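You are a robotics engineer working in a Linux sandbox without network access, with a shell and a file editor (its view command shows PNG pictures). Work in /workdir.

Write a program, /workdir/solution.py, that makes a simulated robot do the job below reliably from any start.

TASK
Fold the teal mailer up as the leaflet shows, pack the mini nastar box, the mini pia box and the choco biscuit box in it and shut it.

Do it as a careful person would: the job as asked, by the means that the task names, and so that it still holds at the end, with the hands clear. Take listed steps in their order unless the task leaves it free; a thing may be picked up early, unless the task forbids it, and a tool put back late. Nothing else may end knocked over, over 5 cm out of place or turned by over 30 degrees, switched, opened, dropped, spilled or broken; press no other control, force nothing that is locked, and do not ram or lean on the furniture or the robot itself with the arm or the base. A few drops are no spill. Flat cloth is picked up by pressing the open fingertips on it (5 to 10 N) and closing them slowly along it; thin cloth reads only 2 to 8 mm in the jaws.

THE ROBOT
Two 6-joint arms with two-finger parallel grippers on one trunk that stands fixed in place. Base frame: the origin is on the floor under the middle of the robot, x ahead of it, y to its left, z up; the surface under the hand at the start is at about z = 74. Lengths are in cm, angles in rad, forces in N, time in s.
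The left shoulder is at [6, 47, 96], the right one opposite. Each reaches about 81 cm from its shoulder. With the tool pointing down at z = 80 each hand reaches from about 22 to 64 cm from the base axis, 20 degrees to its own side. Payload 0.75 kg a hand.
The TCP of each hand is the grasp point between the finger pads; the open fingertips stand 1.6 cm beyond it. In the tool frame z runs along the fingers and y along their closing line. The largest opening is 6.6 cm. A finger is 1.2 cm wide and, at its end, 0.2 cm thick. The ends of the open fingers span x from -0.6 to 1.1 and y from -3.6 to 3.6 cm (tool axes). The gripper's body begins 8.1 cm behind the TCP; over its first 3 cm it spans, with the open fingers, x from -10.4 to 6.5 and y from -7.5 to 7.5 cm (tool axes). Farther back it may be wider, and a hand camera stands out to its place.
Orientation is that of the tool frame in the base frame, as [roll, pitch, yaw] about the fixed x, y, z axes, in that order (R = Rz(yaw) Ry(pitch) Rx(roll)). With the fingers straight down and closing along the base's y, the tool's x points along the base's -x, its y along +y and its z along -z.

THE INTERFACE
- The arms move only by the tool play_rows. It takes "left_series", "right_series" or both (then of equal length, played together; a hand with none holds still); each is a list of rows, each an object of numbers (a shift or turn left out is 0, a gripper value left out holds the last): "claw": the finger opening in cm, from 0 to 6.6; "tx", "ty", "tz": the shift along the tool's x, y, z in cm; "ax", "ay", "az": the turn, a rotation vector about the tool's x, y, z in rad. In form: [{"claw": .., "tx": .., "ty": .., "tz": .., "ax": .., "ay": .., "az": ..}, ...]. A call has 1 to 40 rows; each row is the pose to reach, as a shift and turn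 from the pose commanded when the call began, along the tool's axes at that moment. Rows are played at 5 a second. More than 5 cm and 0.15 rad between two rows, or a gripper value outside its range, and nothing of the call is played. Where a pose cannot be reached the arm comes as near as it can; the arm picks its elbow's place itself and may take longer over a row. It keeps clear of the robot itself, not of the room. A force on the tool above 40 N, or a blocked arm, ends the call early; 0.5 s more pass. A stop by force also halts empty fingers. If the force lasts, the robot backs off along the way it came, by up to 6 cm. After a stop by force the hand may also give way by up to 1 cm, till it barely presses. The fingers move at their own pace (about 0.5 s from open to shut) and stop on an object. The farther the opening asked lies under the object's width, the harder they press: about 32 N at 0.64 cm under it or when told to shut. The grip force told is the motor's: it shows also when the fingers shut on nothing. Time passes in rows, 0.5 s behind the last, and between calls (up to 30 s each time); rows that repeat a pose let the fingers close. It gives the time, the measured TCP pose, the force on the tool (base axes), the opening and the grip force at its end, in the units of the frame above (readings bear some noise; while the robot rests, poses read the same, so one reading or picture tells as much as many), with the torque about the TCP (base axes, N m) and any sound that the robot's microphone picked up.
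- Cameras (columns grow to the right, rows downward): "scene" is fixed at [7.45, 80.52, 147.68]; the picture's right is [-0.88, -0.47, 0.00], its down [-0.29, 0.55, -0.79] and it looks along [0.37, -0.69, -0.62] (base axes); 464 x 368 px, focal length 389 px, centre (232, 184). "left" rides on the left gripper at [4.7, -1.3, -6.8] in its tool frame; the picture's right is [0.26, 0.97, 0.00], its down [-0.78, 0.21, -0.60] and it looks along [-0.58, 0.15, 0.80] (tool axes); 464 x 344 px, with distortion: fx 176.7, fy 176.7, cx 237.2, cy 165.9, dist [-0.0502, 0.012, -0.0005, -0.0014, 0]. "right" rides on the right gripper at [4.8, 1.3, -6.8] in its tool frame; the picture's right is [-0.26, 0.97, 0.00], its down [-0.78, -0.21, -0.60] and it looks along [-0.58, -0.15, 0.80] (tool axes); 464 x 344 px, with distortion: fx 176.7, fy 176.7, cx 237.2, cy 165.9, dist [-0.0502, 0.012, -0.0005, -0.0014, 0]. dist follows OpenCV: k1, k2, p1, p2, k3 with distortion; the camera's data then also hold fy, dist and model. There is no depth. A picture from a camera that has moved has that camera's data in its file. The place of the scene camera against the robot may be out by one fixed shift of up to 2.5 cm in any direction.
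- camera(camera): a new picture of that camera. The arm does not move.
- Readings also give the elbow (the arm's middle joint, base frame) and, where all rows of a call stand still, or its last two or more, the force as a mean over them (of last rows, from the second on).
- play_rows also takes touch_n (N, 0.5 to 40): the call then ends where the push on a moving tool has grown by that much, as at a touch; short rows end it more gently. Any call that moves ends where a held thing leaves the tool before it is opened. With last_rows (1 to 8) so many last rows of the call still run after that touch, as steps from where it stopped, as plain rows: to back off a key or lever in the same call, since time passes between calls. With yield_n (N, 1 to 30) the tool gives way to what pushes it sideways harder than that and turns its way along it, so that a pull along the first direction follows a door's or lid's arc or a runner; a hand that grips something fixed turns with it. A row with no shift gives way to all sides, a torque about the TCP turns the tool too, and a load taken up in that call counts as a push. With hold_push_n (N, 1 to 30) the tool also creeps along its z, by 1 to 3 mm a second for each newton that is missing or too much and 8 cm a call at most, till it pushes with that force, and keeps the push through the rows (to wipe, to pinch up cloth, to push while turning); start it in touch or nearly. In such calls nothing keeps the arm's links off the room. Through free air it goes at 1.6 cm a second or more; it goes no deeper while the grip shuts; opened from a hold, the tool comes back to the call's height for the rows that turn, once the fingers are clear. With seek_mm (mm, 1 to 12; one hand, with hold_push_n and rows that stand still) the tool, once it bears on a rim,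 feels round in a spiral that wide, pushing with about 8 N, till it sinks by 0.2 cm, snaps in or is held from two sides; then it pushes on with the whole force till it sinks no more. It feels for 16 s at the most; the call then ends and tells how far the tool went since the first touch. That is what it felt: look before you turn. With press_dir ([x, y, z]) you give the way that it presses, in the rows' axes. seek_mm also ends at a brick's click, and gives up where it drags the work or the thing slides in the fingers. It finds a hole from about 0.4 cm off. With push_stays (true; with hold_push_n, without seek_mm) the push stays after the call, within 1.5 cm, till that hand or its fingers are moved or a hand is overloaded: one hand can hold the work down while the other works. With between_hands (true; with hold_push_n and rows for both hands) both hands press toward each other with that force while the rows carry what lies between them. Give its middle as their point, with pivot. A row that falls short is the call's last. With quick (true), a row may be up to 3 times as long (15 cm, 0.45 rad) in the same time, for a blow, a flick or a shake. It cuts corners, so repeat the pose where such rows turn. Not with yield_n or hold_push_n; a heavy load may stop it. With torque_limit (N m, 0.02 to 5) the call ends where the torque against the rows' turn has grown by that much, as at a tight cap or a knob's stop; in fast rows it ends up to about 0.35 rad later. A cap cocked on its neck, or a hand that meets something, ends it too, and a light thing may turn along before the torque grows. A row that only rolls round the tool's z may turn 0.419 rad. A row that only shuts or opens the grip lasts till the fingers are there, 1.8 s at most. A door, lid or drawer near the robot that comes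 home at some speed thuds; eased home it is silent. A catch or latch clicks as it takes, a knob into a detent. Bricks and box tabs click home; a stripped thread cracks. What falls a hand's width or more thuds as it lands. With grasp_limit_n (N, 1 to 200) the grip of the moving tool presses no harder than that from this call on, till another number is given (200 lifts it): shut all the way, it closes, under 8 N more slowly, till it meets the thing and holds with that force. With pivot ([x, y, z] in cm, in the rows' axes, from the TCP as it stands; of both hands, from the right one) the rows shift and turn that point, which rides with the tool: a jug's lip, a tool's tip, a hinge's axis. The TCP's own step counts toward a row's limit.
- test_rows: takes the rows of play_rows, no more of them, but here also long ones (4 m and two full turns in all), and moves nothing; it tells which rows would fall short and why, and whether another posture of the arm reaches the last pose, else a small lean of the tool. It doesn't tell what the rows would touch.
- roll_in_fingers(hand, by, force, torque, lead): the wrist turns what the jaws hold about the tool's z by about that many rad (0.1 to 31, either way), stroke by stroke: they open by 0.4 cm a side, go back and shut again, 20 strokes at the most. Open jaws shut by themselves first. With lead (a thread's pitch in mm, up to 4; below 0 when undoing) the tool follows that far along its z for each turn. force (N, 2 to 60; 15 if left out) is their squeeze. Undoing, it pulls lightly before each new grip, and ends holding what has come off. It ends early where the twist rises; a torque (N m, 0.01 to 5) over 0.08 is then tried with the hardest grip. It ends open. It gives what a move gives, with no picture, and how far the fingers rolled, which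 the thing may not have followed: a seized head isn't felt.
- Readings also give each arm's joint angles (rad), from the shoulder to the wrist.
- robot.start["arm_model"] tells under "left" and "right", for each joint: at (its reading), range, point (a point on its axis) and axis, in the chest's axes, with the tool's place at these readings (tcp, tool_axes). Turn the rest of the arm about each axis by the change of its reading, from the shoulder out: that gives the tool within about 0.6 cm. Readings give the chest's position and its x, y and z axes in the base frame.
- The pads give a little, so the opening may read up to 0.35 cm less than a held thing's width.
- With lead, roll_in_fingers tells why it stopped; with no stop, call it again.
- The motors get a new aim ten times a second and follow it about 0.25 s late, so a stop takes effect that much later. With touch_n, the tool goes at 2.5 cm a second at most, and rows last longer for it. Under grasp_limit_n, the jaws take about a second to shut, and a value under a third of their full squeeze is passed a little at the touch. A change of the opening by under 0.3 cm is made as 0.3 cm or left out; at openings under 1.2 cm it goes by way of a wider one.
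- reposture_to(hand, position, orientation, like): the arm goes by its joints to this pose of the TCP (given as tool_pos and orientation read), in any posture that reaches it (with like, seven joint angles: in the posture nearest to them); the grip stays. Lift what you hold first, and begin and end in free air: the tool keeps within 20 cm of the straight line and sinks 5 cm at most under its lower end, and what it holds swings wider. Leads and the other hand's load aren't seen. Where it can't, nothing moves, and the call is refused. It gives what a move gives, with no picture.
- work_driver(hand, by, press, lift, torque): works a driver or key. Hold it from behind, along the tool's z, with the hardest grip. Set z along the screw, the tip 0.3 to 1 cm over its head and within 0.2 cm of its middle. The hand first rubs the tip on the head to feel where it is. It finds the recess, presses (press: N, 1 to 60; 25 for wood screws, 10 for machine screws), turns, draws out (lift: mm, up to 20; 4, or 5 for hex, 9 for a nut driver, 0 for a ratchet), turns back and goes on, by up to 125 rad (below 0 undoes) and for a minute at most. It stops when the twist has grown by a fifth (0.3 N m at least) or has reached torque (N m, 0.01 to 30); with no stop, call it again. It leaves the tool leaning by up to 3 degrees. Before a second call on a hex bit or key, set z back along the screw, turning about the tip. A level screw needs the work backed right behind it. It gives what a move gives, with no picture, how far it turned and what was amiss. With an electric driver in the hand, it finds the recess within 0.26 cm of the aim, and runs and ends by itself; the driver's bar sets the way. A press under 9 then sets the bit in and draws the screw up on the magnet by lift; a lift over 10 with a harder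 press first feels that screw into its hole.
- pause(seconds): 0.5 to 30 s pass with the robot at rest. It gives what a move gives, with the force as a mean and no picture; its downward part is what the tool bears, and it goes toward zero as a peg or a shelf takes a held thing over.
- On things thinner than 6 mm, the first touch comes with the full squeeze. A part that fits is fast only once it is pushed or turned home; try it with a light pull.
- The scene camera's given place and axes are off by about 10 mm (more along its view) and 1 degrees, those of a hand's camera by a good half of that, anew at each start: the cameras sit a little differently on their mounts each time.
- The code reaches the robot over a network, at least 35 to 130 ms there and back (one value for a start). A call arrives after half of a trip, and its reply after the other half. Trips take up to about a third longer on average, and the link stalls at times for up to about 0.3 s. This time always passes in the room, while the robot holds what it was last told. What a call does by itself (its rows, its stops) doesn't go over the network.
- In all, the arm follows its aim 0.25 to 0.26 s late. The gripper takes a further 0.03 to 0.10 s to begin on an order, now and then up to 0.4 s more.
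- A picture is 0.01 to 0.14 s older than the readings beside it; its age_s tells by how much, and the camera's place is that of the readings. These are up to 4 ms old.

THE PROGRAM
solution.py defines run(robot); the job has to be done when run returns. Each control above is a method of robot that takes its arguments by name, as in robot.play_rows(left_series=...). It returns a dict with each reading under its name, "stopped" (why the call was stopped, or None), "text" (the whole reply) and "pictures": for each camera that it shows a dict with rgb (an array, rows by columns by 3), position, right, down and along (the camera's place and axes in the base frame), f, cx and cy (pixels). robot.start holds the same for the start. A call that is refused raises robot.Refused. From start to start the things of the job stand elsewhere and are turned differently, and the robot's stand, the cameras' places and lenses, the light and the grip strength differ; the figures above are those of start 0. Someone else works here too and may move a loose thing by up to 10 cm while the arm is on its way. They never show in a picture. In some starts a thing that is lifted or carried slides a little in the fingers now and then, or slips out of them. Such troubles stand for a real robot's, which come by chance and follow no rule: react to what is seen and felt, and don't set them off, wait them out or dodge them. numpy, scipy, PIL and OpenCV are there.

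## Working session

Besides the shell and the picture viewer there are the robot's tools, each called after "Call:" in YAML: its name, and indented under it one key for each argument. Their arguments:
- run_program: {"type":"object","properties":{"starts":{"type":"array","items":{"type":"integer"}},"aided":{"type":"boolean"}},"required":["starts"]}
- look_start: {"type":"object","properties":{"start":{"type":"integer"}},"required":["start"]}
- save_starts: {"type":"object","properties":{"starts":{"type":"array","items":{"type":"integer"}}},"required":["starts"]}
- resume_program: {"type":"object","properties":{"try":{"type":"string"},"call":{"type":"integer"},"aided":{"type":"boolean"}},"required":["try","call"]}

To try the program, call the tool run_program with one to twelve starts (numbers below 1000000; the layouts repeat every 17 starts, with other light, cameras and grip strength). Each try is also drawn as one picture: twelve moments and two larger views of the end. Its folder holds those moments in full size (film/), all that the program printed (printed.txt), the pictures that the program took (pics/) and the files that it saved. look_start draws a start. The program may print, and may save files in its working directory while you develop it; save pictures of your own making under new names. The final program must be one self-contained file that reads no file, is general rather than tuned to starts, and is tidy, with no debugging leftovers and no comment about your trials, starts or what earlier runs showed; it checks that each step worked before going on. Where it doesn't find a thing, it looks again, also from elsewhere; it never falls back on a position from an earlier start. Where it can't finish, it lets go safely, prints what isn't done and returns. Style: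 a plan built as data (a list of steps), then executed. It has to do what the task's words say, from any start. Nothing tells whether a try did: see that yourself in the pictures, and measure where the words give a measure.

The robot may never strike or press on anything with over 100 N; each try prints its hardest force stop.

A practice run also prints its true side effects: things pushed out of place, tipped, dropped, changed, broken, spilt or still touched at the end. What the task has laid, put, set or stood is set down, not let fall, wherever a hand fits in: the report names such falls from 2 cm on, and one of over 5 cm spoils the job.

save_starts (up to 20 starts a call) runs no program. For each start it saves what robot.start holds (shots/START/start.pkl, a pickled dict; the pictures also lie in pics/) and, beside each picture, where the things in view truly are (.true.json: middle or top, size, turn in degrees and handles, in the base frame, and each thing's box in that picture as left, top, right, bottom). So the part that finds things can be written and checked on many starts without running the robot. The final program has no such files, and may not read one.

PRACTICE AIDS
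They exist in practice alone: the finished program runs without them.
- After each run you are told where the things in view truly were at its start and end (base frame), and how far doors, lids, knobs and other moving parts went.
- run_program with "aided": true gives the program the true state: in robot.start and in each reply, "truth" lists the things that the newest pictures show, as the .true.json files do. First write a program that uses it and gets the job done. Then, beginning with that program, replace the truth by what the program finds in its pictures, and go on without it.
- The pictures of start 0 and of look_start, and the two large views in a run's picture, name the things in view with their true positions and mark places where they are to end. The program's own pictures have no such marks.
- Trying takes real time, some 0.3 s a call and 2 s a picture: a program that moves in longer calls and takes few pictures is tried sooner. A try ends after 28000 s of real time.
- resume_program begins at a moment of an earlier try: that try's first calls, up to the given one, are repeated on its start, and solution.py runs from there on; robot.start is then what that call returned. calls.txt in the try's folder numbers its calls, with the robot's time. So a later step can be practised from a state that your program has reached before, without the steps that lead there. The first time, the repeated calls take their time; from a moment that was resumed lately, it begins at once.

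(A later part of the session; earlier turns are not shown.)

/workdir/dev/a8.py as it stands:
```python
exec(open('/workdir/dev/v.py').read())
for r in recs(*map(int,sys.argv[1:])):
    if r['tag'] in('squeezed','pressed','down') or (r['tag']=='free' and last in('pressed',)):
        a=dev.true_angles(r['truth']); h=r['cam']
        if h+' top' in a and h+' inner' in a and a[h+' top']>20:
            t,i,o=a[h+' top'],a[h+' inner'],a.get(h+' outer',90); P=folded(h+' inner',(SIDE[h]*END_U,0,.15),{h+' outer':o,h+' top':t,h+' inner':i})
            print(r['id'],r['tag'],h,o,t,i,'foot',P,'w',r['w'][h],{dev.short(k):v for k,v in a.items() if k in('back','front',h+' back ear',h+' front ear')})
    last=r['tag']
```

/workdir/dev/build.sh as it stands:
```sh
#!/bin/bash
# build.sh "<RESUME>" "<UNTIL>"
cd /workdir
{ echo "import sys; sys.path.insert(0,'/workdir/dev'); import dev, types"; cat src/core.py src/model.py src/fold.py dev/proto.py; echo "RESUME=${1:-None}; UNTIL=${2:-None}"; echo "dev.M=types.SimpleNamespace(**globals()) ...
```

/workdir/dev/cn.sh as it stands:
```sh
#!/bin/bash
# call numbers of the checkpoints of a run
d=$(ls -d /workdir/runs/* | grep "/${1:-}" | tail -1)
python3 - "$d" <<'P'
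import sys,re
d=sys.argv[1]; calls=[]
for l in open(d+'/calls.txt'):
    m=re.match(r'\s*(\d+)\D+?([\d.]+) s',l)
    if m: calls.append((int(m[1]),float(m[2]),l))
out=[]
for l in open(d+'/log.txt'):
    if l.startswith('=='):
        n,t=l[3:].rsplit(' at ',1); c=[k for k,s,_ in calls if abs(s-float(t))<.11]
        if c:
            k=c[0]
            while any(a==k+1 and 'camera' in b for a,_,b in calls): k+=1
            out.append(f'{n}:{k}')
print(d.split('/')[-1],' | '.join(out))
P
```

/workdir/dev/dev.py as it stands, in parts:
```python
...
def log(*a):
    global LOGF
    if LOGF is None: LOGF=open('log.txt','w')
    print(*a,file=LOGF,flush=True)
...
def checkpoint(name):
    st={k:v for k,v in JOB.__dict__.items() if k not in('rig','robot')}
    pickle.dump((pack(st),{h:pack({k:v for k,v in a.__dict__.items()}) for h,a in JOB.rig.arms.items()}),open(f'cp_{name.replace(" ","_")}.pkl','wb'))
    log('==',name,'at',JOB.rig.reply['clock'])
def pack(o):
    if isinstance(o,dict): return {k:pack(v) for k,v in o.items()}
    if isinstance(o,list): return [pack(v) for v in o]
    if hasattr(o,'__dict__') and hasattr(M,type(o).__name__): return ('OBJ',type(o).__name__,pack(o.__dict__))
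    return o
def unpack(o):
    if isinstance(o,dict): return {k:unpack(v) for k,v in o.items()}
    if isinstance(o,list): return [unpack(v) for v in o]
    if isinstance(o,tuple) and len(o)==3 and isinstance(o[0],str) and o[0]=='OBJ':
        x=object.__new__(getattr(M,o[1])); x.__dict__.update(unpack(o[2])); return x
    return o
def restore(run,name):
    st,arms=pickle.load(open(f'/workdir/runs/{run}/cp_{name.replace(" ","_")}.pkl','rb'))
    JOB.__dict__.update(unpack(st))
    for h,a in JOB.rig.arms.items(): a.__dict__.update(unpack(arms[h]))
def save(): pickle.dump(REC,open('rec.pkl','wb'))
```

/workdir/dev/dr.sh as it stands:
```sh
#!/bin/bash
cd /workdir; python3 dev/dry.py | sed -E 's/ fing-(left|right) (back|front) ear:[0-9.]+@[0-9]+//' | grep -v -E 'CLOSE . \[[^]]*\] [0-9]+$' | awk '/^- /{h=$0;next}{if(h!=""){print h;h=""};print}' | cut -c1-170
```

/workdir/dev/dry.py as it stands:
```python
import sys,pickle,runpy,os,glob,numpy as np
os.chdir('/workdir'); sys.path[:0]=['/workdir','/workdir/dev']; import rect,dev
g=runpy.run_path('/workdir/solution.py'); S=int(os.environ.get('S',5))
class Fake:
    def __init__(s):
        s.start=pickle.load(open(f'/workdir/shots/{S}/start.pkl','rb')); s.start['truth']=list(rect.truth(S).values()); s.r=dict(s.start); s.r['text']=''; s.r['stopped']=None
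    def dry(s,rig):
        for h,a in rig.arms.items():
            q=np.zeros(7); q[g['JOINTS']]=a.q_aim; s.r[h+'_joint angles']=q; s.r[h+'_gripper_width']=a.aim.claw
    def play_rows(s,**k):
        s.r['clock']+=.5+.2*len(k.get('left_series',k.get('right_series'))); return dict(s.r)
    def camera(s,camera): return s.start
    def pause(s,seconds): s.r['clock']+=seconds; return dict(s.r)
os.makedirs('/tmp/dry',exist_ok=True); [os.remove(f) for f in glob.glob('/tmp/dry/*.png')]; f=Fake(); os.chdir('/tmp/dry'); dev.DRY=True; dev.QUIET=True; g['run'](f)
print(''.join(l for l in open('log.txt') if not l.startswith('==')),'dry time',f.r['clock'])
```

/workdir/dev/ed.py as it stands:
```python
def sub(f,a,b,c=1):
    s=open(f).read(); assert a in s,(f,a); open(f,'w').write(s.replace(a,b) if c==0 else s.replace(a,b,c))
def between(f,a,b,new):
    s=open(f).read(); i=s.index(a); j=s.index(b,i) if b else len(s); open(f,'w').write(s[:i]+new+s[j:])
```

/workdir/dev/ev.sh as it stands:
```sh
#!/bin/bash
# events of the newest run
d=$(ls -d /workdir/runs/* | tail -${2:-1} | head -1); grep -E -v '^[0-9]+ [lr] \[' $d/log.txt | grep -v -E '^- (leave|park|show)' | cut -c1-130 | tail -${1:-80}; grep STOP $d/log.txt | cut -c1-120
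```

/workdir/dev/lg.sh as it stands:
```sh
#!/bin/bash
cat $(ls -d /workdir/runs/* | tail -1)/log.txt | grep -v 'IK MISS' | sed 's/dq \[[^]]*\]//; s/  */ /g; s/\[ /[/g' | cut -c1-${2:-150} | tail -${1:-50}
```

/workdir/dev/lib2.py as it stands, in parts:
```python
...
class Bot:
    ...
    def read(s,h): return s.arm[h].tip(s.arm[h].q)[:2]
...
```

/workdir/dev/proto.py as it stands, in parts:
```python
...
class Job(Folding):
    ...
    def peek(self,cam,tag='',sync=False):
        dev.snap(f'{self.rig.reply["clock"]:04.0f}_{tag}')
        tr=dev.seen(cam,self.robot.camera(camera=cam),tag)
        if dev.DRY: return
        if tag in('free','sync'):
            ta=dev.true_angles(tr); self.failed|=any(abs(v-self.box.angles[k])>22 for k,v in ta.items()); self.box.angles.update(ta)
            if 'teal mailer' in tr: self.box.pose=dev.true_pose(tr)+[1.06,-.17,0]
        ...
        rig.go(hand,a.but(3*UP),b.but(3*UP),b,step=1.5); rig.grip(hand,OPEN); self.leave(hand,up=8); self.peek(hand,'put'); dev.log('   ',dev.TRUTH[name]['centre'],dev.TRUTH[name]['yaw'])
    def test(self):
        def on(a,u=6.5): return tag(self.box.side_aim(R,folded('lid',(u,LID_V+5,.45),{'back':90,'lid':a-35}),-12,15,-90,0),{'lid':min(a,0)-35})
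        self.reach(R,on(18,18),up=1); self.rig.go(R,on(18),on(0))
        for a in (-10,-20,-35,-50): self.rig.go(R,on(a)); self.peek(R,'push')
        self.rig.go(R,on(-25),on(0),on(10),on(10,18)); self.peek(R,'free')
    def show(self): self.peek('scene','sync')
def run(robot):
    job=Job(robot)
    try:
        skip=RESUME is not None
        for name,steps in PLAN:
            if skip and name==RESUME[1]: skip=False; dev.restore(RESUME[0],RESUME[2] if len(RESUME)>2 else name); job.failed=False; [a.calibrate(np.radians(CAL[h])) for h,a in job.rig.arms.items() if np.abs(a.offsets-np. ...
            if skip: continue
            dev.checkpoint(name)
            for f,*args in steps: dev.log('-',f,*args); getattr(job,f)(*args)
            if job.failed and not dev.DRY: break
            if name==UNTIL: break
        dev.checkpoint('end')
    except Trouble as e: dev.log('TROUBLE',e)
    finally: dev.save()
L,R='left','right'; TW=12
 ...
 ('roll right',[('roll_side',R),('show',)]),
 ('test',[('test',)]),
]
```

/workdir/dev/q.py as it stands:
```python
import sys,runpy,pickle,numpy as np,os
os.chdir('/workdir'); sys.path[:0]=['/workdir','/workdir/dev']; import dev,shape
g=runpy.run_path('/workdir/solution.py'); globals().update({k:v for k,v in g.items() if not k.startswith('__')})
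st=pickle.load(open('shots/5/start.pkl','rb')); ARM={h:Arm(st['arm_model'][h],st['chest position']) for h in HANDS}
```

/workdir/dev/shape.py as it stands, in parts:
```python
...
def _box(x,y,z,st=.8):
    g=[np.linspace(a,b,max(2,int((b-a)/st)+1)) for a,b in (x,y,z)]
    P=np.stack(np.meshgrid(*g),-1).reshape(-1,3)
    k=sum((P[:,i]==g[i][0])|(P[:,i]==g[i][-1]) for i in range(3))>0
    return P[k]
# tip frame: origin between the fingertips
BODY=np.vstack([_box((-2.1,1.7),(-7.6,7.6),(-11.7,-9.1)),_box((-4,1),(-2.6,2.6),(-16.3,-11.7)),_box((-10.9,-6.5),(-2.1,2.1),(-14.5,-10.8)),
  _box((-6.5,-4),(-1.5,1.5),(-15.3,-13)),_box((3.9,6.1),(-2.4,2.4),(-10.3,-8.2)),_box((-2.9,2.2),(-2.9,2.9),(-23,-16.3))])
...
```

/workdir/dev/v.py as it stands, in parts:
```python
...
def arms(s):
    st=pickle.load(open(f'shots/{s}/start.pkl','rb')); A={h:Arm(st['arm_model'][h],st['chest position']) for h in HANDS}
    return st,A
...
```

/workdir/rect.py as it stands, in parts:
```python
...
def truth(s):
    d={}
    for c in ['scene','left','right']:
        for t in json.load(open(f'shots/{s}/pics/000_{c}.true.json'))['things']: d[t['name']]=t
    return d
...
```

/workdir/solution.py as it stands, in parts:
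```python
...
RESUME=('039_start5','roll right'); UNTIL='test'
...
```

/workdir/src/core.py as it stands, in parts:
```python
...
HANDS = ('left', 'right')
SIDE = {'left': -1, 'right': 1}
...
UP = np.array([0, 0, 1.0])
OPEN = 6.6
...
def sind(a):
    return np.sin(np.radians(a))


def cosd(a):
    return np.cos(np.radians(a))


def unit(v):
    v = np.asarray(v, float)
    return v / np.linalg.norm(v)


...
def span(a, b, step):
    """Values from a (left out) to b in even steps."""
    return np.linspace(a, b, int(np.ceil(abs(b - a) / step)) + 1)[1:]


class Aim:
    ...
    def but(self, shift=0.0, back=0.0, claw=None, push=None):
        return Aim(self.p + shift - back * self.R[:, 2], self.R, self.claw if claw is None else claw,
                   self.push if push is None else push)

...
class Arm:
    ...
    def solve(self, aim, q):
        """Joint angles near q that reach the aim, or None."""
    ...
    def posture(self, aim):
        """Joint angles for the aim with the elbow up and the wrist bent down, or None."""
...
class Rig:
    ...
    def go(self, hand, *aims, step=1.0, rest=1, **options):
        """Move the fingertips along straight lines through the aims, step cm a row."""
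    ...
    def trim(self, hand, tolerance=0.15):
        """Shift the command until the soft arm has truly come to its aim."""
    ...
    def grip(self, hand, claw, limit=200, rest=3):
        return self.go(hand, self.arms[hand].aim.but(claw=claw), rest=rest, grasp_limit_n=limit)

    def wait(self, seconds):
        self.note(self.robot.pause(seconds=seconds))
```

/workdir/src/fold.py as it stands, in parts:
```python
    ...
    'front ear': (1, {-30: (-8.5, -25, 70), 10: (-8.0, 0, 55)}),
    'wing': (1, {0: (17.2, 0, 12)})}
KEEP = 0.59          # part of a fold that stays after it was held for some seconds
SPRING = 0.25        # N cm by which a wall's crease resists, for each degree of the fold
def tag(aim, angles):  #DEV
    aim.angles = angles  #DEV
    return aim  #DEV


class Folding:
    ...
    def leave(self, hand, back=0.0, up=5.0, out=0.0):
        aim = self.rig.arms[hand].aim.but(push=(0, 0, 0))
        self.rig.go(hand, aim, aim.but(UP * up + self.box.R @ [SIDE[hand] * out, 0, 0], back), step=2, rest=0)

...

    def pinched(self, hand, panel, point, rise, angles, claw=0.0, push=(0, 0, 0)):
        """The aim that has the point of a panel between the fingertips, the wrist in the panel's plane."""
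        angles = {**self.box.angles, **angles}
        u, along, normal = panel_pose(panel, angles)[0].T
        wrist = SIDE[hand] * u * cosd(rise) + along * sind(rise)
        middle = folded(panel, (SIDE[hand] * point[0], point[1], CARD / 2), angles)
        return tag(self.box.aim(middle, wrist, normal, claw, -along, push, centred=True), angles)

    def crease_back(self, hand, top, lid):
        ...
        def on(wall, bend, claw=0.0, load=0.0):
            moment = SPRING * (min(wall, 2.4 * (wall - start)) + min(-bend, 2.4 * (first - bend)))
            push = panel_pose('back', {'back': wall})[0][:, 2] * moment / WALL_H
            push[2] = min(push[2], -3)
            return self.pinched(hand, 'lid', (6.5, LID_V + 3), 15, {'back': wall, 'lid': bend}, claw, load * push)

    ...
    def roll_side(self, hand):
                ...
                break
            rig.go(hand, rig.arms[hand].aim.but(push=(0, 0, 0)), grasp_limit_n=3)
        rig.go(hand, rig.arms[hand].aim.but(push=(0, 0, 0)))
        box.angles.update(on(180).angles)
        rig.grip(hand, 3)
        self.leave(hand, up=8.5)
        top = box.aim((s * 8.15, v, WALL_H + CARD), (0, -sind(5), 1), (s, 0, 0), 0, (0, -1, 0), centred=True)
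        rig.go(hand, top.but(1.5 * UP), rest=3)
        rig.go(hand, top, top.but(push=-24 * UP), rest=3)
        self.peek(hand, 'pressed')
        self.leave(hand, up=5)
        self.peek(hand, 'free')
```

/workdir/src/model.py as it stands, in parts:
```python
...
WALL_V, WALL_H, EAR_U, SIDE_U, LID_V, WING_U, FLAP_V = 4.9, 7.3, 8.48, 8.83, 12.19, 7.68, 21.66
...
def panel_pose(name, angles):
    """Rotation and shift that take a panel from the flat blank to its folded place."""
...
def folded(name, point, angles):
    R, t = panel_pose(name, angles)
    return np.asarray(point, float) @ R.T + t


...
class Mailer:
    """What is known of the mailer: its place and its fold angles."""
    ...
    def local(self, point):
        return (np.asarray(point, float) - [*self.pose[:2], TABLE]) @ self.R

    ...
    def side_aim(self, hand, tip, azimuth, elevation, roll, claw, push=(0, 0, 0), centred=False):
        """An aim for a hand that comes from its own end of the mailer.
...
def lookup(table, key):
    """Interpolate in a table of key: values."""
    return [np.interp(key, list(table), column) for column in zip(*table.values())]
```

Call:
resume_program:
  try: "039_start5"
  call: 247
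  aided: true

```text
start 5: the program ran to its end; ended at 596 s after 30 calls; force stops 0; side effects: post box front is still touched; post box left roll is still touched; picture: runs/040_start5/film.png
truly, at the start (base frame, cm): teal mailer middle [34.9, 5.8, 74.1], turned -82.0 degrees; mini nastar box middle [22.4, 25.3, 74.8], turned 104.0 degrees; teal mailer inside top [35.2, 5.9, 74.3], turned -82.0 degrees; mini pia box middle [34.4, -26.7, 74.8], turned 109.0 degrees; choco biscuit box middle [61.8, -10.9, 74.8], turned -160.0 degrees; teal mailer left back ear middle [41.6, 17.5, 74.1], turned to 0.0 degrees (shut 90.0, open 0.0); teal mailer left outer wall middle [33.1, 18.2, 74.1], turned to -0.0 degrees (shut 90.0, open 0.0); teal mailer left wall top middle [32.5, 22.1, 74.1], turned to 0.0 degrees (shut 90.0, open 0.0); teal mailer back wall middle [43.3, 7.0, 74.1], turned to -0.0 degrees (shut 90.0, open 0.0); teal mailer left inner wall middle [32.0, 26.0, 74.1], turned to 0.0 degrees (shut 90.0, open 0.0); teal mailer left lid wing middle [50.0, 18.4, 74.1], turned to 0.0 degrees (shut 90.0, open 0.0); teal mailer left front ear middle [25.0, 15.1, 74.1], turned to -0.0 degrees (shut 90.0, open 0.0); teal mailer right wall top middle [37.2, -10.5, 74.1], turned to 0.0 degrees (shut 90.0, open 0.0); teal mailer right inner wall middle [37.8, -14.4, 74.1], turned to 0.0 degrees (shut 90.0, open 0.0); teal mailer right outer wall middle [36.6, -6.6, 74.1], turned to -0.0 degrees (shut 90.0, open 0.0); teal mailer right front ear middle [28.1, -5.9, 74.1], turned to -0.0 degrees (shut 90.0, open 0.0)
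truly, at the end (base frame, cm): teal mailer middle [37.5, 0.1, 74.2], turned -86.0 degrees; mini nastar box middle [22.4, 25.3, 74.8], turned 104.0 degrees; teal mailer inside top [37.9, 0.1, 74.3], turned -86.0 degrees; mini pia box middle [28.9, -42.5, 74.8], turned 90.0 degrees; choco biscuit box middle [53.1, -35.9, 74.8], turned -160.0 degrees; teal mailer left front ear middle [34.2, 8.4, 77.6], turned to 89.4 degrees (shut 90.0, open 0.0); teal mailer front wall middle [32.7, -0.3, 77.8], turned to 90.2 degrees (shut 90.0, open 0.0); teal mailer left wall top middle [36.9, 8.6, 81.5], turned to 84.2 degrees (shut 90.0, open 0.0); teal mailer left inner wall middle [36.9, 8.2, 78.0], turned to 95.2 degrees (shut 90.0, open 0.0); teal mailer left outer wall middle [36.9, 8.9, 77.8], turned to 89.6 degrees (shut 90.0, open 0.0); teal mailer left back ear middle [39.7, 8.8, 77.7], turned to 89.4 degrees (shut 90.0, open 0.0); teal mailer right lid wing middle [46.6, -9.6, 84.8], turned to -1.5 degrees (shut 90.0, open 0.0); teal mailer back wall middle [42.5, 0.5, 77.8], turned to 88.8 degrees (shut 90.0, open 0.0); teal mailer right wall top middle [38.2, -8.4, 81.4], turned to 94.7 degrees (shut 90.0, open 0.0); teal mailer right front ear middle [35.5, -8.6, 77.6], turned to 89.4 degrees (shut 90.0, open 0.0); teal mailer right inner wall middle [38.1, -8.0, 77.8], turned to 84.7 degrees (shut 90.0, open 0.0)
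truly, parts that move: teal mailer left back ear turns from 90 (shut) to 0 (open) degrees: 0 at the start, -64.5 to 160.6 on the way, 89.4 at the end; teal mailer left outer wall turns from 90 (shut) to 0 (open) degrees: -0 at the start, -0.1 to 90.4 on the way, 89.6 at the end; teal mailer left wall top turns from 90 (shut) to 0 (open) degrees: 0 at the start, 0 to 88.2 on the way, 84.2 at the end; teal mailer back wall turns from 90 (shut) to 0 (open) degrees: -0 at the start, -0 to 95.4 on the way, 88.8 at the end; teal mailer left inner wall turns from 90 (shut) to 0 (open) degrees: 0 at the start, 0 to 109.5 on the way, 95.2 at the end; teal mailer left lid wing turns from 90 (shut) to 0 (open) degrees: 0 at the start, 0 to 4.9 on the way, 1.3 at the end; teal mailer left front ear turns from 90 (shut) to 0 (open) degrees: -0 at the start, -27.8 to 162.8 on the way, 89.4 at the end; teal mailer right wall top turns from 90 (shut) to 0 (open) degrees: 0 at the start, 0 to 98.8 on the way, 94.7 at the end
```

```bash
cd /workdir; dev/lg.sh 50 150; python3 dev/a8.py 40; dev/cn.sh
```

```text
== roll right at 544.4
- roll_side right
548 r [22.7 -0.4 11.6] e -0.09 -0.08 0.02 F 2 0 -5 w 4.88 
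549 r [22.7 -0.4 8.6] e -0.30 -0.12 -0.02 F -1 1 4 w 4.88 
556 r [7.7 -0.4 1.8] e -0.16 0.47 0.72 F 8 -8 10 w 2.61 
559 r [8.5 -0.4 1.8] e -0.10 0.51 0.77 F -2 2 7 w 0.85 
 see r squeezed front=90 lbe=89 lfe=89 li=95 lo=90 lt=84 rbe=90 rfe=90 ri=110 ro=90 rt=70 [37.6 0.2 -85.2] 
560 r [8.5 -0.4 1.8] e -0.10 0.51 0.77 F 1 -0 3 w 0.92 
562 r [8.5 -0.4 1.3] e -0.01 -0.27 -1.01 F -6 3 6 w 0.94 
 ['heard: click']
 see r pressed front=90 lbe=89 lfe=89 li=95 lo=90 lt=84 rbe=89 rfe=89 ri=98 ro=90 rt=82 [37.6 0.1 -85.7] 
564 r [8.5 -0.4 1.3] e 0.01 -0.31 -1.02 F -4 2 -1 w 0.94 
566 r [8.5 -0.4 1.3] e 0.33 -0.26 -1.04 F -2 2 -2 w 3.04 
568 r [8.5 -0.4 9.8] e 0.26 -0.04 -0.45 F -0 -0 -4 w 3.04 
569 r [8.2 -0.4 9.1] e 0.11 -0.07 -0.10 F 7 -7 0 w 0.0 
572 r [8.2 -0.4 7.6] e 0.02 0.03 -0.27 F -5 4 24 w 0.0 
 see r pressed front=90 lfe=89 li=95 lo=90 lt=84 rbe=89 rfe=89 ri=85 ro=90 rt=95 rw=1 [37.6 0.1 -85.9] 
575 r [8.2 -0.4 12.6] e 0.21 -0.15 -0.32 F 0 0 -4 w 0.0 
 see r free front=90 lbe=89 lfe=89 li=95 lo=90 lt=84 rfe=89 ri=85 ro=90 rt=95 rw=1 [37.5 0.1 -85.9] 
- show
 see s sync front=90 lbe=89 lfe=89 li=95 lo=90 lt=84 rfe=89 ri=85 ro=90 rt=95 rw=1 [37.5 0.1 -85.9] 
== test at 575.4
- test
582 r [18.0 6.1 13.3] e -0.07 -0.01 -0.15 F -2 6 -5 w 0.0 
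583 r [18.0 6.1 12.3] e -0.07 -0.11 -0.05 F 2 -5 3 w 0.0 
586 r [6.5 7.5 11.7] e -0.16 -0.22 -0.15 F 4 -8 3 w 0.0 
588 r [6.5 8.2 11.2] e -0.29 -0.35 -0.01 F 2 -9 3 w 0.0 
 see r push front=90 lbe=89 lfe=89 li=95 lo=90 lt=84 lid=-43 ri=85 rt=95 rw=-7 [37.5 0.1 -85.9] 
589 r [6.5 8.8 10.6] e -0.33 -0.23 0.02 F 3 -9 5 w 0.0 
 see r push front=90 lbe=89 lfe=89 li=95 lo=90 lt=84 lid=-53 ri=85 ro=90 rt=95 rw=-6 [37.5 0.1 -85.9] 
590 r [6.5 9.5 9.4] e -0.38 -0.21 0.14 F 4 -9 6 w 0.0 
 see r push back=87 front=90 lfe=89 li=95 lo=90 lt=84 lid=-66 rbe=89 ri=85 rt=95 rw=-5 [37.5 0.1 -85.8] 
591 r [6.5 9.9 8.2] e -0.51 -0.12 0.52 F 2 -8 7 w 0.0 
 see r push back=87 front=90 lfe=89 li=95 lo=90 lt=84 lid=-79 rbe=89 ri=85 rt=95 rw=-3 [37.5 0.1 -85.8] 
596 r [18.0 6.7 12.1] e -0.17 -0.04 -0.21 F -2 6 -6 w 0.0 
 see r free back=89 front=90 lbe=89 lfe=89 li=95 lo=90 lt=84 rfe=89 ri=85 rt=95 rw=-2 [37.5 0.1 -85.8] 
== end at 596.0
40.0 squeezed right 90.0 70.0 110.1 foot [8.2  0.   0.55] w 0.85 {'front': 90.2, 'rfe': 89.5, 'rbe': 89.5}
40.1 pressed right 89.7 82.2 98.1 foot [8.19 0.   0.42] w 0.94 {'front': 90.2, 'rfe': 89.4, 'rbe': 89.4}
40.2 pressed right 89.7 94.8 84.6 foot [8.08 0.   0.27] w 0.0 {'front': 90.2, 'rfe': 89.4, 'rbe': 89.4}
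40.3 free right 89.6 94.7 84.7 foot [8.08 0.   0.27] w 0.0 {'front': 90.2, 'rfe': 89.4}
040_start5 roll right:247 | test:264 | end:277
```

```bash
cd /workdir; cat >> src/fold.py <<'E'
    def hold_side(self, hand, force=18):
        """Hold the box down by the top of a side wall, clear of the lid."""
        aim = self.box.side_aim(hand, (SIDE[hand] * 8.1, -1.2, WALL_H + 0.9), 0, 30, 90, 4.5, centred=True)
        self.reach(hand, aim.but(UP), back=3, up=3)
        self.rig.go(hand, aim, aim.but(push=-force * UP), step=0.4, rest=2)

    def crease_flap(self, hand, top):
        """Take the tuck flap by its side edge and roll it over toward the lid."""
        box, rig = self.box, self.rig

        def on(angle, claw=0.0):
            return self.pinched(hand, 'flap', (5.7, FLAP_V + 3.5), 0, {'flap': angle}, claw)

        start = box.angles['flap']
        self.reach(hand, on(start, 4.5), back=7, up=0)
        rig.grip(hand, 0)
        self.peek(hand, 'held')
        rig.go(hand, *map(on, span(start, top, 6)))
        rig.wait(5)
        self.peek(hand, 'over')
        box.angles['flap'] = KEEP * top
        rig.go(hand, *map(on, span(top, KEEP * top, 8)))
        rig.grip(hand, 2.5, rest=1)
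        self.leave(hand, back=10, up=0)
        self.peek(hand, 'free')

    def tip_lid(self, hand, top):
        """Push the lid forward from behind until it stays leaning over the box."""
        box, rig, s = self.box, self.rig, SIDE[hand]

        def on(angle, gap=0.0):
            u, along, normal = panel_pose('lid', {**box.angles, 'lid': angle})[0].T
            tip = folded('lid', (s * 5, LID_V + 6, -0.15 - gap), {**box.angles, 'lid': angle})
            push = normal * max(0, SPRING * angle / 6) * (gap == 0)
            return tag(box.aim(tip, s * u * cosd(24) - normal * sind(24), normal, 0, along, push, centred=True), {'lid': max(angle, box.angles['lid'])})

        start = box.angles['lid']
        self.reach(hand, on(start, 1.5), back=7, up=0)
        rig.go(hand, *map(on, span(start, top, 6)))
        rig.wait(5)
        self.peek(hand, 'over')
        box.angles['lid'] = KEEP * top
        rig.go(hand, *map(on, span(top, KEEP * top - 5, 8)), on(KEEP * top - 5, 1.5))
        self.leave(hand, back=7, up=0)
        self.peek(hand, 'free')

    def tuck(self, hand):
        """Straddle the ridge of lid and flap, squeeze the flap in and steer it down behind the front wall."""
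        box, rig, s = self.box, self.rig, SIDE[hand]

        def on(lid, flap, reach=4.2, push=0.0):
            angles = {**box.angles, 'lid': lid, 'flap': flap}
            on_lid = folded('lid', (0, FLAP_V - reach, -0.05), angles)
            across = folded('flap', (0, FLAP_V + reach, -0.05), angles) - on_lid
            wrist = np.cross(across, (-1, 0, 0))
            return tag(box.aim(on_lid, wrist, across, np.linalg.norm(across), (s, 0, 0), -push * UP), angles)

        def press(lid, radius, push):
            angles = {**box.angles, 'lid': lid, 'flap': 180 - lid}
            return tag(box.aim(folded('lid', (0, LID_V + radius, 0), angles), UP, (0, -1, 0), OPEN, (s, 0, 0), -push * UP), None)

        lid, flap = box.angles['lid'], box.angles['flap']
        reach = min(4.2, 3.05 / cosd(flap / 2))
        self.reach(hand, on(lid, flap, reach).but(back=1, claw=OPEN), back=4, up=0)
        self.peek(hand, 'above')
        rig.go(hand, on(lid, flap, reach), *[on(lid, a, min(4.2, 3.05 / cosd(a / 2))) for a in span(flap, 118, 6)], rest=2)
        self.peek(hand, 'bent')
        rig.go(hand, *[on(a, 118, push=3) for a in span(lid, 59, 3)], rest=2)
        self.peek(hand, 'in')
        box.angles.update(lid=90, flap=90)
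        rig.go(hand, press(62, 5.3, 4), press(75, 6, 6), press(90, 7, 6), step=0.5)
        self.peek(hand, 'down')
        rig.go(hand, press(90, 7, 18), rest=4)
        self.peek(hand, 'pressed')
        rig.wait(4)
        self.leave(hand, up=8)
        self.peek(hand, 'free')
E
python3 - <<'E'
exec(open('/workdir/dev/ed.py').read())
sub('src/fold.py',"push=-24 * UP","push=-19 * UP")
sub('src/fold.py',"{0: (17.2, 0, 12)}","{0: (15.8, 12, 15), 90: (15.8, 12, 15), 134: (16.2, 0, 15)}")
between('dev/proto.py',"    def test(self):","    def show",'''    def pack(self,hand,name,level,grip,put):
        t=dev.TRUTH[name]; rig=self.rig; s=SIDE[hand]
        for k in (0,180):
            g=Mailer(t['centre'][0]+1.06,t['centre'][1]-.17,t['yaw']+k)
            if g.R[:,0]@self.box.R[:,0]*s>0: break
        a=g.aim((0,0,grip),UP,(0,1,0),OPEN,(1,0,0),centred=True)
        self.reach(hand,a.but(2.5*UP),up=6); rig.trim(hand); self.peek(hand,'good'); a=rig.arms[hand].aim.but(-2.5*UP)
        rig.go(hand,a,step=.6); rig.grip(hand,0,limit=8,rest=6); w=rig.arms[hand].width; dev.log('   grip',w); a=a.but(claw=0)
        def at(u,h): return self.box.aim((s*u,0,h),UP,(0,1,0),0,(s,0,0),centred=True)
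        rig.go(hand,a.but(3*UP),at(19,4),at(16,10.3),at(0,10.3),step=2); rig.trim(hand); self.peek(hand,'over')
        rig.go(hand,rig.arms[hand].aim.but((put-10.3)*UP),step=.8,rest=2); self.peek(hand,'low')
        rig.grip(hand,w+.6,limit=8); self.peek(hand,'loose'); self.leave(hand,up=10); self.peek(hand,'free'); dev.log('   ',self.box.local(np.array(dev.TRUTH[name]['centre'])+[1.06,-.17,0]),dev.TRUTH[name]['yaw'])
        rig.grip(hand,OPEN,rest=0)
''')
sub('dev/proto.py'," ('test',[('test',)]),\n",""" ('test',[('park',R),('let_go',L),('park',L),('show',)]),
 ('pack',[('pack',R,'choco biscuit box',0,.85,2.4),('park',R),('pack',L,'mini nastar box',1,.8,3.0),('park',L),('pack',R,'mini pia box',2,.6,4.3),('park',R)]),
 ('flap',[('hold_side',L),('peek',L,'sync'),('crease_flap',R,140)]),
 ('wings',[('crease_tab',R,'wing',158),('leave',L,4,3),('park',L),('hold_side',R),('crease_tab',L,'wing',158)]),
 ('lid',[('tip_lid',L,70),('leave',R,4,3),('park',R),('show',)]),
 ('tuck',[('tuck',L),('park',L),('show',)]),
""")
sub('dev/dry.py',"s.start['truth']=list(rect.truth(S).values());","s.start['truth']=list(rect.truth(S).values()); [t.update(centre=[29,-42.5,74.8] if 'pia' in t['name'] else [53,-36,74.8]) for t in s.start['truth'] if os.environ.get('PARKED') and ('pia' in t['name'] or 'choco' in t['name'])];")
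sub('dev/proto.py',"job.failed=False; [","job.failed=False; DRYFIX(job); [")
sub('dev/proto.py',"def run(robot):","def DRYFIX(job):\n    if dev.DRY: job.rig.robot.dry(job.rig)\ndef run(robot):")
sub('dev/dev.py',"    pickle.dump((pack(st),","    pickle.dump(TRUTH,open(f'tr_{name.replace(\" \",\"_\")}.pkl','wb'))\n    pickle.dump((pack(st),")
sub('dev/dev.py',"    JOB.__dict__.update(unpack(st))\n","    JOB.__dict__.update(unpack(st))\n    f=f'/workdir/runs/{run}/tr_{name.replace(\" \",\"_\")}.pkl'\n    if os.path.exists(f): TRUTH.update(pickle.load(open(f,'rb')))\n")
sub('dev/proto.py',"        skip=RESUME is not None\n","        skip=RESUME is not None\n        if skip: dev.TRUTH.update({'mini pia box':dict(centre=[28.9,-42.5,74.8],yaw=90),'choco biscuit box':dict(centre=[53.1,-35.9,74.8],yaw=-160),'mini nastar box':dict(centre=[22.4,25.3,74.8],yaw=104)})\n")
E
dev/build.sh "('040_start5','test')" None; PARKED=1 dev/dr.sh
```

```text
- let_go left
   CLOSE l [-3.4 -5.1  5.1] 7 fing-front:0.9@0 fing-left top:1.0@0
- pack right choco biscuit box 0 0.85 2.4
   grip 0.0
   CLOSE r [ 0.  -0.   2.4] 12 body-lid:0.3@10
   CLOSE r [ 0.  -0.   2.4] 4 body-lid:0.3@0
   CLOSE r [ 0.  -0.  12.4] 6 body-lid:0.3@0
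    [37.11 12.8   0.8 ] -160.0
- pack left mini nastar box 1 0.8 3.0
   CLOSE l [-26.2 -13.3   3.3] 5 stand:-0.2@4
   CLOSE l [-26.2 -13.3   0.8] 6 stand:-0.3@2
   CLOSE l [-26.2 -13.3   0.8] 7 stand:-0.1@0
   grip 0.0
   CLOSE l [ 0. -0.  3.] 12 body-lid:0.7@10
   CLOSE l [ 0. -0.  3.] 4 body-lid:0.7@0
   CLOSE l [ 0. -0. 13.] 6 body-lid:0.7@0
    [-26.24 -13.28   0.8 ] 104.0
- pack right mini pia box 2 0.6 4.3
   grip 0.0
    [ 41.86 -11.61   0.8 ] 109.0
- crease_flap right 140
   CLOSE r [ 5.7 12.7 17.9] 6 body-right wing:0.7@4
   CLOSE r [ 5.7 12.7 17.9] 4 body-right wing:0.7@0
TROUBLE the right hand cannot reach [47. -5. 92.]
 dry time 105.8
```

```bash
cd /workdir; cat > /tmp/t.py <<'E'
exec(open('/workdir/dev/q.py').read())
b=Mailer(38.5,0,-90); b.angles.update(back=90,lid=-38)
for h in HANDS:
  for lens in (1,-1):
    q=None; out=[]
    for a in (0,30,60,90,120,145):
        an={**b.angles,'flap':a}; u,al,n=panel_pose('flap',an)[0].T
        aim=b.aim(folded('flap',(SIDE[h]*5.7,FLAP_V+3.5,.15),an),SIDE[h]*u,n,0,lens*al,centred=True)
        q=ARM[h].posture(aim) if q is None else ARM[h].solve(aim,q); out.append(None if q is None else q[3:].round(1).tolist())
    print(h,lens,out)
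E
python3 /tmp/t.py
```

```text
left 1 [[1.9, 1.3, 1.5], [1.9, 1.3, 0.9], [1.9, 1.3, 0.3], [1.9, 1.3, -0.2], [1.9, 1.3, -0.8], [1.9, 1.3, -1.3]]
left -1 [[1.8, 1.3, -1.6], [1.9, 1.3, -2.2], [1.9, 1.3, -2.8], None, [1.9, 1.3, 2.3], [2.0, 1.3, 1.9]]
right 1 [[1.9, 1.3, 1.5], [1.9, 1.3, 0.9], [1.9, 1.3, 0.3], [1.9, 1.3, -0.2], [1.9, 1.3, -0.8], [1.9, 1.3, -1.3]]
right -1 [[1.8, 1.3, -1.6], [1.9, 1.3, -2.2], [1.9, 1.3, -2.8], None, [1.9, 1.3, 2.3], [2.0, 1.3, 1.9]]
```

```bash
cd /workdir; python3 - <<'E'
exec(open('/workdir/dev/ed.py').read())
sub('src/fold.py',"def pinched(self, hand, panel, point, rise, angles, claw=0.0, push=(0, 0, 0)):","def pinched(self, hand, panel, point, rise, lens, angles, claw=0.0, push=(0, 0, 0)):")
sub('src/fold.py',"normal, claw, -along, push, centred=True), angles)","normal, claw, lens * along, push, centred=True), angles)")
sub('src/fold.py',"LID_V + 3), 15, {","LID_V + 3), 15, -1, {")
sub('src/fold.py',"FLAP_V + 3.5), 0, {","FLAP_V + 3.5), 0, 1, {")
sub('dev/shape.py',"_box((-2.1,1.7),(-7.6,7.6),(-11.7,-9.1))","_box((-2.1,1.7),(-7.6,7.6),(-11.7,-9.4))")
E
dev/build.sh "('040_start5','test')" None; PARKED=1 dev/dr.sh | sed -n '/crease_flap/,$p'
```

```text
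- crease_flap right 140
   CLOSE r [ 5.7  7.2 14.3] 25 fing-right wing:0.6@22
   CLOSE r [ 5.7  8.1 17.5] 17 fing-right wing:0.6@0
- crease_tab right wing 158
   CLOSE r [ 4.9  6.4 11.5] 17 fing-right wing:0.9@0
   CLOSE r [ 4.8  6.9 11.1] 4 fing-lid:0.9@0 fing-right wing:0.7@0
- crease_tab left wing 158
   CLOSE l [-4.9  6.4 11.5] 17 fing-left wing:0.8@0 fing-lid:0.9@16
   CLOSE l [-4.8  6.9 11.1] 4 fing-lid:0.8@0
- tip_lid left 70
TROUBLE the left hand cannot reach [50. 12. 84.]
 dry time 192.00000000000003
```

```bash
cd /workdir; python3 - <<'E'
exec(open('/workdir/dev/ed.py').read())
between('src/fold.py',"            u, along, normal = panel_pose('lid', {**box.angles, 'lid': angle})[0].T","        start = box.angles['lid']",'''            angles = {**box.angles, 'lid': angle}
            tip = folded('lid', (s * 5.5, LID_V + 6, -0.3 - gap), angles)
            push = panel_pose('lid', angles)[0][:, 2] * max(0, SPRING * angle / 6) * (gap == 0)
            grip = lookup({-40: (28, 0), 20: (25, 15), 70: (5, 45)}, angle)
            return tag(box.side_aim(hand, tip, *grip, 0, 0, push), {'lid': max(angle, box.angles['lid'])})

''')
E
dev/build.sh "('040_start5','test')" None; PARKED=1 dev/dr.sh | sed -n '/tip_lid/,$p'
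```

```text
- tip_lid left 70
TROUBLE the left hand cannot reach [51. 13. 85.]
 dry time 192.00000000000003
```

```bash
cd /workdir; cat > /tmp/t.py <<'E'
exec(open('/workdir/dev/q.py').read())
for x,y in ((38.5,0),(38.5,-12)):
 b=Mailer(x,y,-90); b.angles.update(back=90,lid=-42)
 for h in HANDS:
  for az in (28,18):
   for roll in (0,90,-90):
    an=b.angles; aim=b.side_aim(h,folded('lid',(SIDE[h]*5.5,LID_V+6,-1.8),an),az,0,roll,0).but(back=7)
    q=ARM[h].posture(aim); print(y,h,az,roll,None if q is None else q.round(1),end=' | ')
   print()
E
python3 /tmp/t.py
```

```text
0 left 28 0 None | 0 left 28 90 None | 0 left 28 -90 None | 
0 left 18 0 [ 0.3  1.2  1.   1.5  1.6 -0.6] | 0 left 18 90 [0.3 1.2 1.1 1.5 1.6 0.9] | 0 left 18 -90 [ 0.3  1.1  1.1  1.5  1.6 -2.2] | 
0 right 28 0 None | 0 right 28 90 None | 0 right 28 -90 None | 
0 right 18 0 [ 0.3  1.2  1.   1.5  1.6 -0.6] | 0 right 18 90 [0.3 1.2 1.1 1.5 1.6 0.9] | 0 right 18 -90 [ 0.3  1.1  1.1  1.5  1.6 -2.2] | 
-12 left 28 0 None | -12 left 28 90 None | -12 left 28 -90 None | 
-12 left 18 0 None | -12 left 18 90 None | -12 left 18 -90 None | 
-12 right 28 0 None | -12 right 28 90 None | -12 right 28 -90 None | 
-12 right 18 0 [ 0.   1.1  1.2  1.4  1.8 -0.7] | -12 right 18 90 [0.  1.1 1.2 1.4 1.8 0.8] | -12 right 18 -90 [ 0.   1.1  1.2  1.4  1.8 -2.3] | 
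```

```bash
cd /workdir; python3 - <<'E'
exec(open('/workdir/dev/ed.py').read())
sub('src/fold.py',"(s * 5.5, LID_V + 6, -0.3 - gap)","(s * 5.7, LID_V + 5, -gap - np.interp(angle, [-30, 20], [1, 0.4]))")
sub('src/fold.py',"{-40: (28, 0), 20: (25, 15), 70: (5, 45)}","{-40: (14, 14), 20: (20, 20), 70: (5, 45)}")
sub('dev/proto.py',"[('tip_lid',L,70),('leave',R,4,3),('park',R),('show',)]","[('leave',R,4,3),('park',R),('hold_side',L),('tip_lid',R,70),('leave',L,4,3),('park',L),('show',)]")
sub('dev/proto.py',"[('tuck',L),('park',L),('show',)]","[('tuck',R),('park',R),('show',)]")
E
dev/build.sh "('040_start5','test')" None; PARKED=1 dev/dr.sh | sed -n '/tip_lid/,$p'
```

```text
(no output)
```

```bash
cd /workdir; PARKED=1 python3 dev/dry.py | tail -8 | cut -c1-150
```

```text
- hold_side left
- tip_lid right 70
- leave left 4 3
- park left
- show
- tuck right
TROUBLE the right hand cannot reach [36. -0. 81.]
 dry time 240.79999999999998
```

```bash
cd /workdir; cat > /tmp/t.py <<'E'
exec(open('/workdir/dev/q.py').read())
b=Mailer(38.5,0,-86); b.angles.update(back=90)
for lens in (1,-1):
  for lid,flap in ((41,83),(41,118),(59,118)):
    an={**b.angles,'lid':lid,'flap':flap}; ol=folded('lid',(0,FLAP_V-4.2,0),an); ac=folded('flap',(0,FLAP_V+4.2,0),an)-ol; w=np.cross(ac,(-1,0,0))
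    q=ARM['right'].posture(b.aim(ol,w,ac,5,(lens,0,0))); print(lens,lid,flap,ol,unit(w),q)
  print(ARM['right'].posture(b.aim((0,-1,7.7),UP,(0,-1,0),5,(lens,0,0))))
E
python3 /tmp/t.py
```

```text
1 41 83 [ 0.    1.56 11.52] [-0.   -0.13 -0.99] None
1 41 118 [ 0.    1.56 11.52] [ 0.    0.17 -0.98] None
1 59 118 [ 0.    0.46 10.28] [ 0.    0.47 -0.88] None
[ 1.02  0.85  0.99 -0.    1.3  -0.62]
-1 41 83 [ 0.    1.56 11.52] [-0.   -0.13 -0.99] None
-1 41 118 [ 0.    1.56 11.52] [ 0.    0.17 -0.98] None
-1 59 118 [ 0.    0.46 10.28] [ 0.    0.47 -0.88] None
[1.01 0.82 1.05 0.   1.27 2.51]
```

```bash
cd /workdir; sed -i 's/wrist = np.cross(across, (-1, 0, 0))/wrist = np.cross(across, (1, 0, 0))/' src/fold.py; dev/build.sh "('040_start5','test')" None; PARKED=1 python3 dev/dry.py | tail -8 | cut -c1-150
```

```text
- hold_side left
- tip_lid right 70
- leave left 4 3
- park left
- show
- tuck right
TROUBLE the right hand cannot reach [38. -0. 91.]
 dry time 240.79999999999998
```

Call:
resume_program:
  try: "040_start5"
  call: 264
  aided: true

```text
start 5: the program ran to its end; ended at 794 s after 103 calls; force stops 0; side effects: post box right roll is still touched; picture: runs/041_start5/film.png
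truly, at the start (base frame, cm): teal mailer middle [34.9, 5.8, 74.1], turned -82.0 degrees; mini nastar box middle [22.4, 25.3, 74.8], turned 104.0 degrees; teal mailer inside top [35.2, 5.9, 74.3], turned -82.0 degrees; mini pia box middle [34.4, -26.7, 74.8], turned 109.0 degrees; choco biscuit box middle [61.8, -10.9, 74.8], turned -160.0 degrees; teal mailer left back ear middle [41.6, 17.5, 74.1], turned to 0.0 degrees (shut 90.0, open 0.0); teal mailer left outer wall middle [33.1, 18.2, 74.1], turned to -0.0 degrees (shut 90.0, open 0.0); teal mailer left wall top middle [32.5, 22.1, 74.1], turned to 0.0 degrees (shut 90.0, open 0.0); teal mailer back wall middle [43.3, 7.0, 74.1], turned to -0.0 degrees (shut 90.0, open 0.0); teal mailer left inner wall middle [32.0, 26.0, 74.1], turned to 0.0 degrees (shut 90.0, open 0.0); teal mailer left lid wing middle [50.0, 18.4, 74.1], turned to 0.0 degrees (shut 90.0, open 0.0); teal mailer left front ear middle [25.0, 15.1, 74.1], turned to -0.0 degrees (shut 90.0, open 0.0); teal mailer right wall top middle [37.2, -10.5, 74.1], turned to 0.0 degrees (shut 90.0, open 0.0); teal mailer right inner wall middle [37.8, -14.4, 74.1], turned to 0.0 degrees (shut 90.0, open 0.0); teal mailer right outer wall middle [36.6, -6.6, 74.1], turned to -0.0 degrees (shut 90.0, open 0.0); teal mailer right front ear middle [28.1, -5.9, 74.1], turned to -0.0 degrees (shut 90.0, open 0.0)
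truly, at the end (base frame, cm): teal mailer middle [29.5, 1.8, 74.2], turned -129.0 degrees; mini nastar box middle [22.4, 25.3, 74.8], turned 104.0 degrees; teal mailer inside top [29.8, 1.5, 74.3], turned -129.0 degrees; mini pia box middle [29.3, 1.9, 75.1], turned 52.0 degrees; choco biscuit box middle [42.7, -23.5, 74.8], turned -105.0 degrees; teal mailer right lid wing middle [28.9, -11.0, 85.2], turned to -7.5 degrees (shut 90.0, open 0.0); teal mailer right wall top middle [24.1, -4.9, 81.4], turned to 94.9 degrees (shut 90.0, open 0.0); teal mailer right outer wall middle [23.9, -5.2, 77.8], turned to 89.6 degrees (shut 90.0, open 0.0); teal mailer right inner wall middle [24.4, -4.6, 77.8], turned to 84.5 degrees (shut 90.0, open 0.0); teal mailer lid middle [35.2, -2.8, 85.5], turned to -32.3 degrees (shut 90.0, open 0.0); teal mailer back wall middle [33.3, -1.3, 77.8], turned to 90.6 degrees (shut 90.0, open 0.0); teal mailer left lid wing middle [41.6, 5.3, 85.3], turned to -1.3 degrees (shut 90.0, open 0.0); teal mailer tuck flap middle [35.2, -2.8, 91.7], turned to 79.4 degrees (shut 90.0, open 0.0); teal mailer front wall middle [25.6, 4.8, 77.8], turned to 89.5 degrees (shut 90.0, open 0.0); teal mailer left wall top middle [34.8, 8.4, 81.5], turned to 84.0 degrees (shut 90.0, open 0.0); teal mailer left inner wall middle [34.5, 8.1, 78.0], turned to 95.4 degrees (shut 90.0, open 0.0)
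truly, parts that move: teal mailer left back ear turns from 90 (shut) to 0 (open) degrees: 0 at the start, 0 to 89.4 on the way, 89.4 at the end; teal mailer left outer wall turns from 90 (shut) to 0 (open) degrees: -0 at the start, -0 to 89.6 on the way, 89.6 at the end; teal mailer left wall top turns from 90 (shut) to 0 (open) degrees: 0 at the start, 0 to 84.2 on the way, 84 at the end; teal mailer back wall turns from 90 (shut) to 0 (open) degrees: -0 at the start, -0 to 91 on the way, 90.6 at the end; teal mailer left inner wall turns from 90 (shut) to 0 (open) degrees: 0 at the start, 0 to 95.4 on the way, 95.4 at the end; teal mailer left lid wing turns from 90 (shut) to 0 (open) degrees: 0 at the start, -1.3 to 1.3 on the way, -1.3 at the end; teal mailer left front ear turns from 90 (shut) to 0 (open) degrees: -0 at the start, -0 to 89.4 on the way, 89.4 at the end; teal mailer right wall top turns from 90 (shut) to 0 (open) degrees: 0 at the start, 0 to 98.8 on the way, 94.9 at the end
```

```bash
cd /workdir; dev/ev.sh 80 | sed -E 's/ (lbe|lfe|rbe|rfe|li|lo|lt|ri|ro|rt)=(8[4-9]|9[0-5])//g'; dev/cn.sh
```

```text
== test at 575.6
- let_go left
  see s sync front=90 lw=1 lid=-35 rw=1 [ 37.5   0.2 -85.9] 
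== pack at 592.2
- pack right choco biscuit box 0 0.85 2.4
  see r good back=89 front=90 lw=1 lid=-35 rw=1 [ 37.5   0.2 -85.9] 
   grip 4.66
    ['stopped in row 14 (right hand): the held thing left the tool; the commanded pose is now the measured one']
  see r over back=89 front=90 lw=1 lid=-35 [ 37.5   0.2 -85.9] 
  see r low back=89 front=90 lid=-35 [ 37.5   0.2 -85.9] 
  see r loose back=88 front=88 [ 37.2   0.2 -86.1] 
  see r free back=89 front=89 lw=1 lid=-34 [ 37.   -0.1 -86. ] 
    [23.76  4.05  0.8 ] -105.0
- pack left mini nastar box 1 0.8 3.0
    ["left hand out of reach, approached as far as the arm can: row 3 (row 3: the arm would meet the robot's body; short by 1.1 cm
  see l good lid=-34 rw=1 [ 37.   -0.1 -86.1] 
    ["left hand out of reach, approached as far as the arm can: row 1 (row 1: the arm would meet the robot's body; short by 0.5 cm
   grip 0.02
  see l over back=89 front=89 lw=1 lid=-34 rw=1 [ 37.   -0.1 -86. ] 
  see l low back=89 front=89 lid=-34 [ 37.   -0.1 -86. ] 
  see l loose back=89 front=89 lid=-34 [ 37.   -0.1 -86. ] 
  see l free back=89 front=89 lw=1 lid=-34 rw=1 [ 37.   -0.1 -86. ] 
    [-26.33 -12.8    0.8 ] 104.0
- pack right mini pia box 2 0.6 4.3
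  see r good back=89 front=89 lw=1 lid=-34 [ 37.   -0.1 -86. ] 
   grip 4.93
  see r over back=89 front=89 lid=-34 [ 37.   -0.1 -86. ] 
  see r low back=89 front=89 [ 37.   -0.1 -86. ] 
  see r loose back=89 front=89 [ 37.   -0.1 -86. ] 
  see r free back=89 front=89 lw=1 lid=-34 rw=1 [ 37.   -0.1 -86. ] 
    [-0.09 -0.2   1.1 ] 94.0
== flap at 683.0
- hold_side left
- peek left sync
  see l sync back=89 front=89 lw=1 lid=-34 rw=1 [ 37.   -0.1 -86. ] 
- crease_flap right 140
  see r held back=89 front=89 lw=1 lid=-35 rw=1 [ 37.   -0.1 -86. ] 
  see r over flap=135 lw=1 lid=-30 rw=-24 [ 37.4  -0.  -86. ] 
  see r free back=90 flap=79 front=89 lw=1 lid=-36 rw=-11 [ 37.1  -0.3 -86. ] 
== wings at 728.9
- crease_tab right wing 158
  see r in back=90 flap=79 front=89 lw=1 lid=-31 rw=-7 [  33.     0.1 -108.9] 
  see r down back=90 flap=79 front=89 lw=1 lid=-31 rw=-7 [  33.     0.1 -108.9] 
  see r free back=90 flap=79 front=89 lw=1 lid=-31 rw=-7 [  33.     0.1 -108.9] 
- hold_side right
- crease_tab left wing 158
  see l in back=91 flap=79 lw=-1 lid=-32 rw=-8 [  29.5    1.8 -128.2] 
  see l down back=91 flap=79 lw=-1 lid=-32 rw=-8 [  29.5    1.8 -128.9] 
  see l free back=91 flap=79 front=90 lw=-1 lid=-32 rw=-8 [  29.5    1.8 -128.8] 
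== end at 794.1
610 r [0.0 -0.0 10.3] e 19.94 0.64 -6.45 F 1 -1 0 w 2.12 STOP stopped in row 14 (right hand): the held thing left the to
041_start5 test:264 | pack:270 | flap:324 | wings:341 | end:367
```

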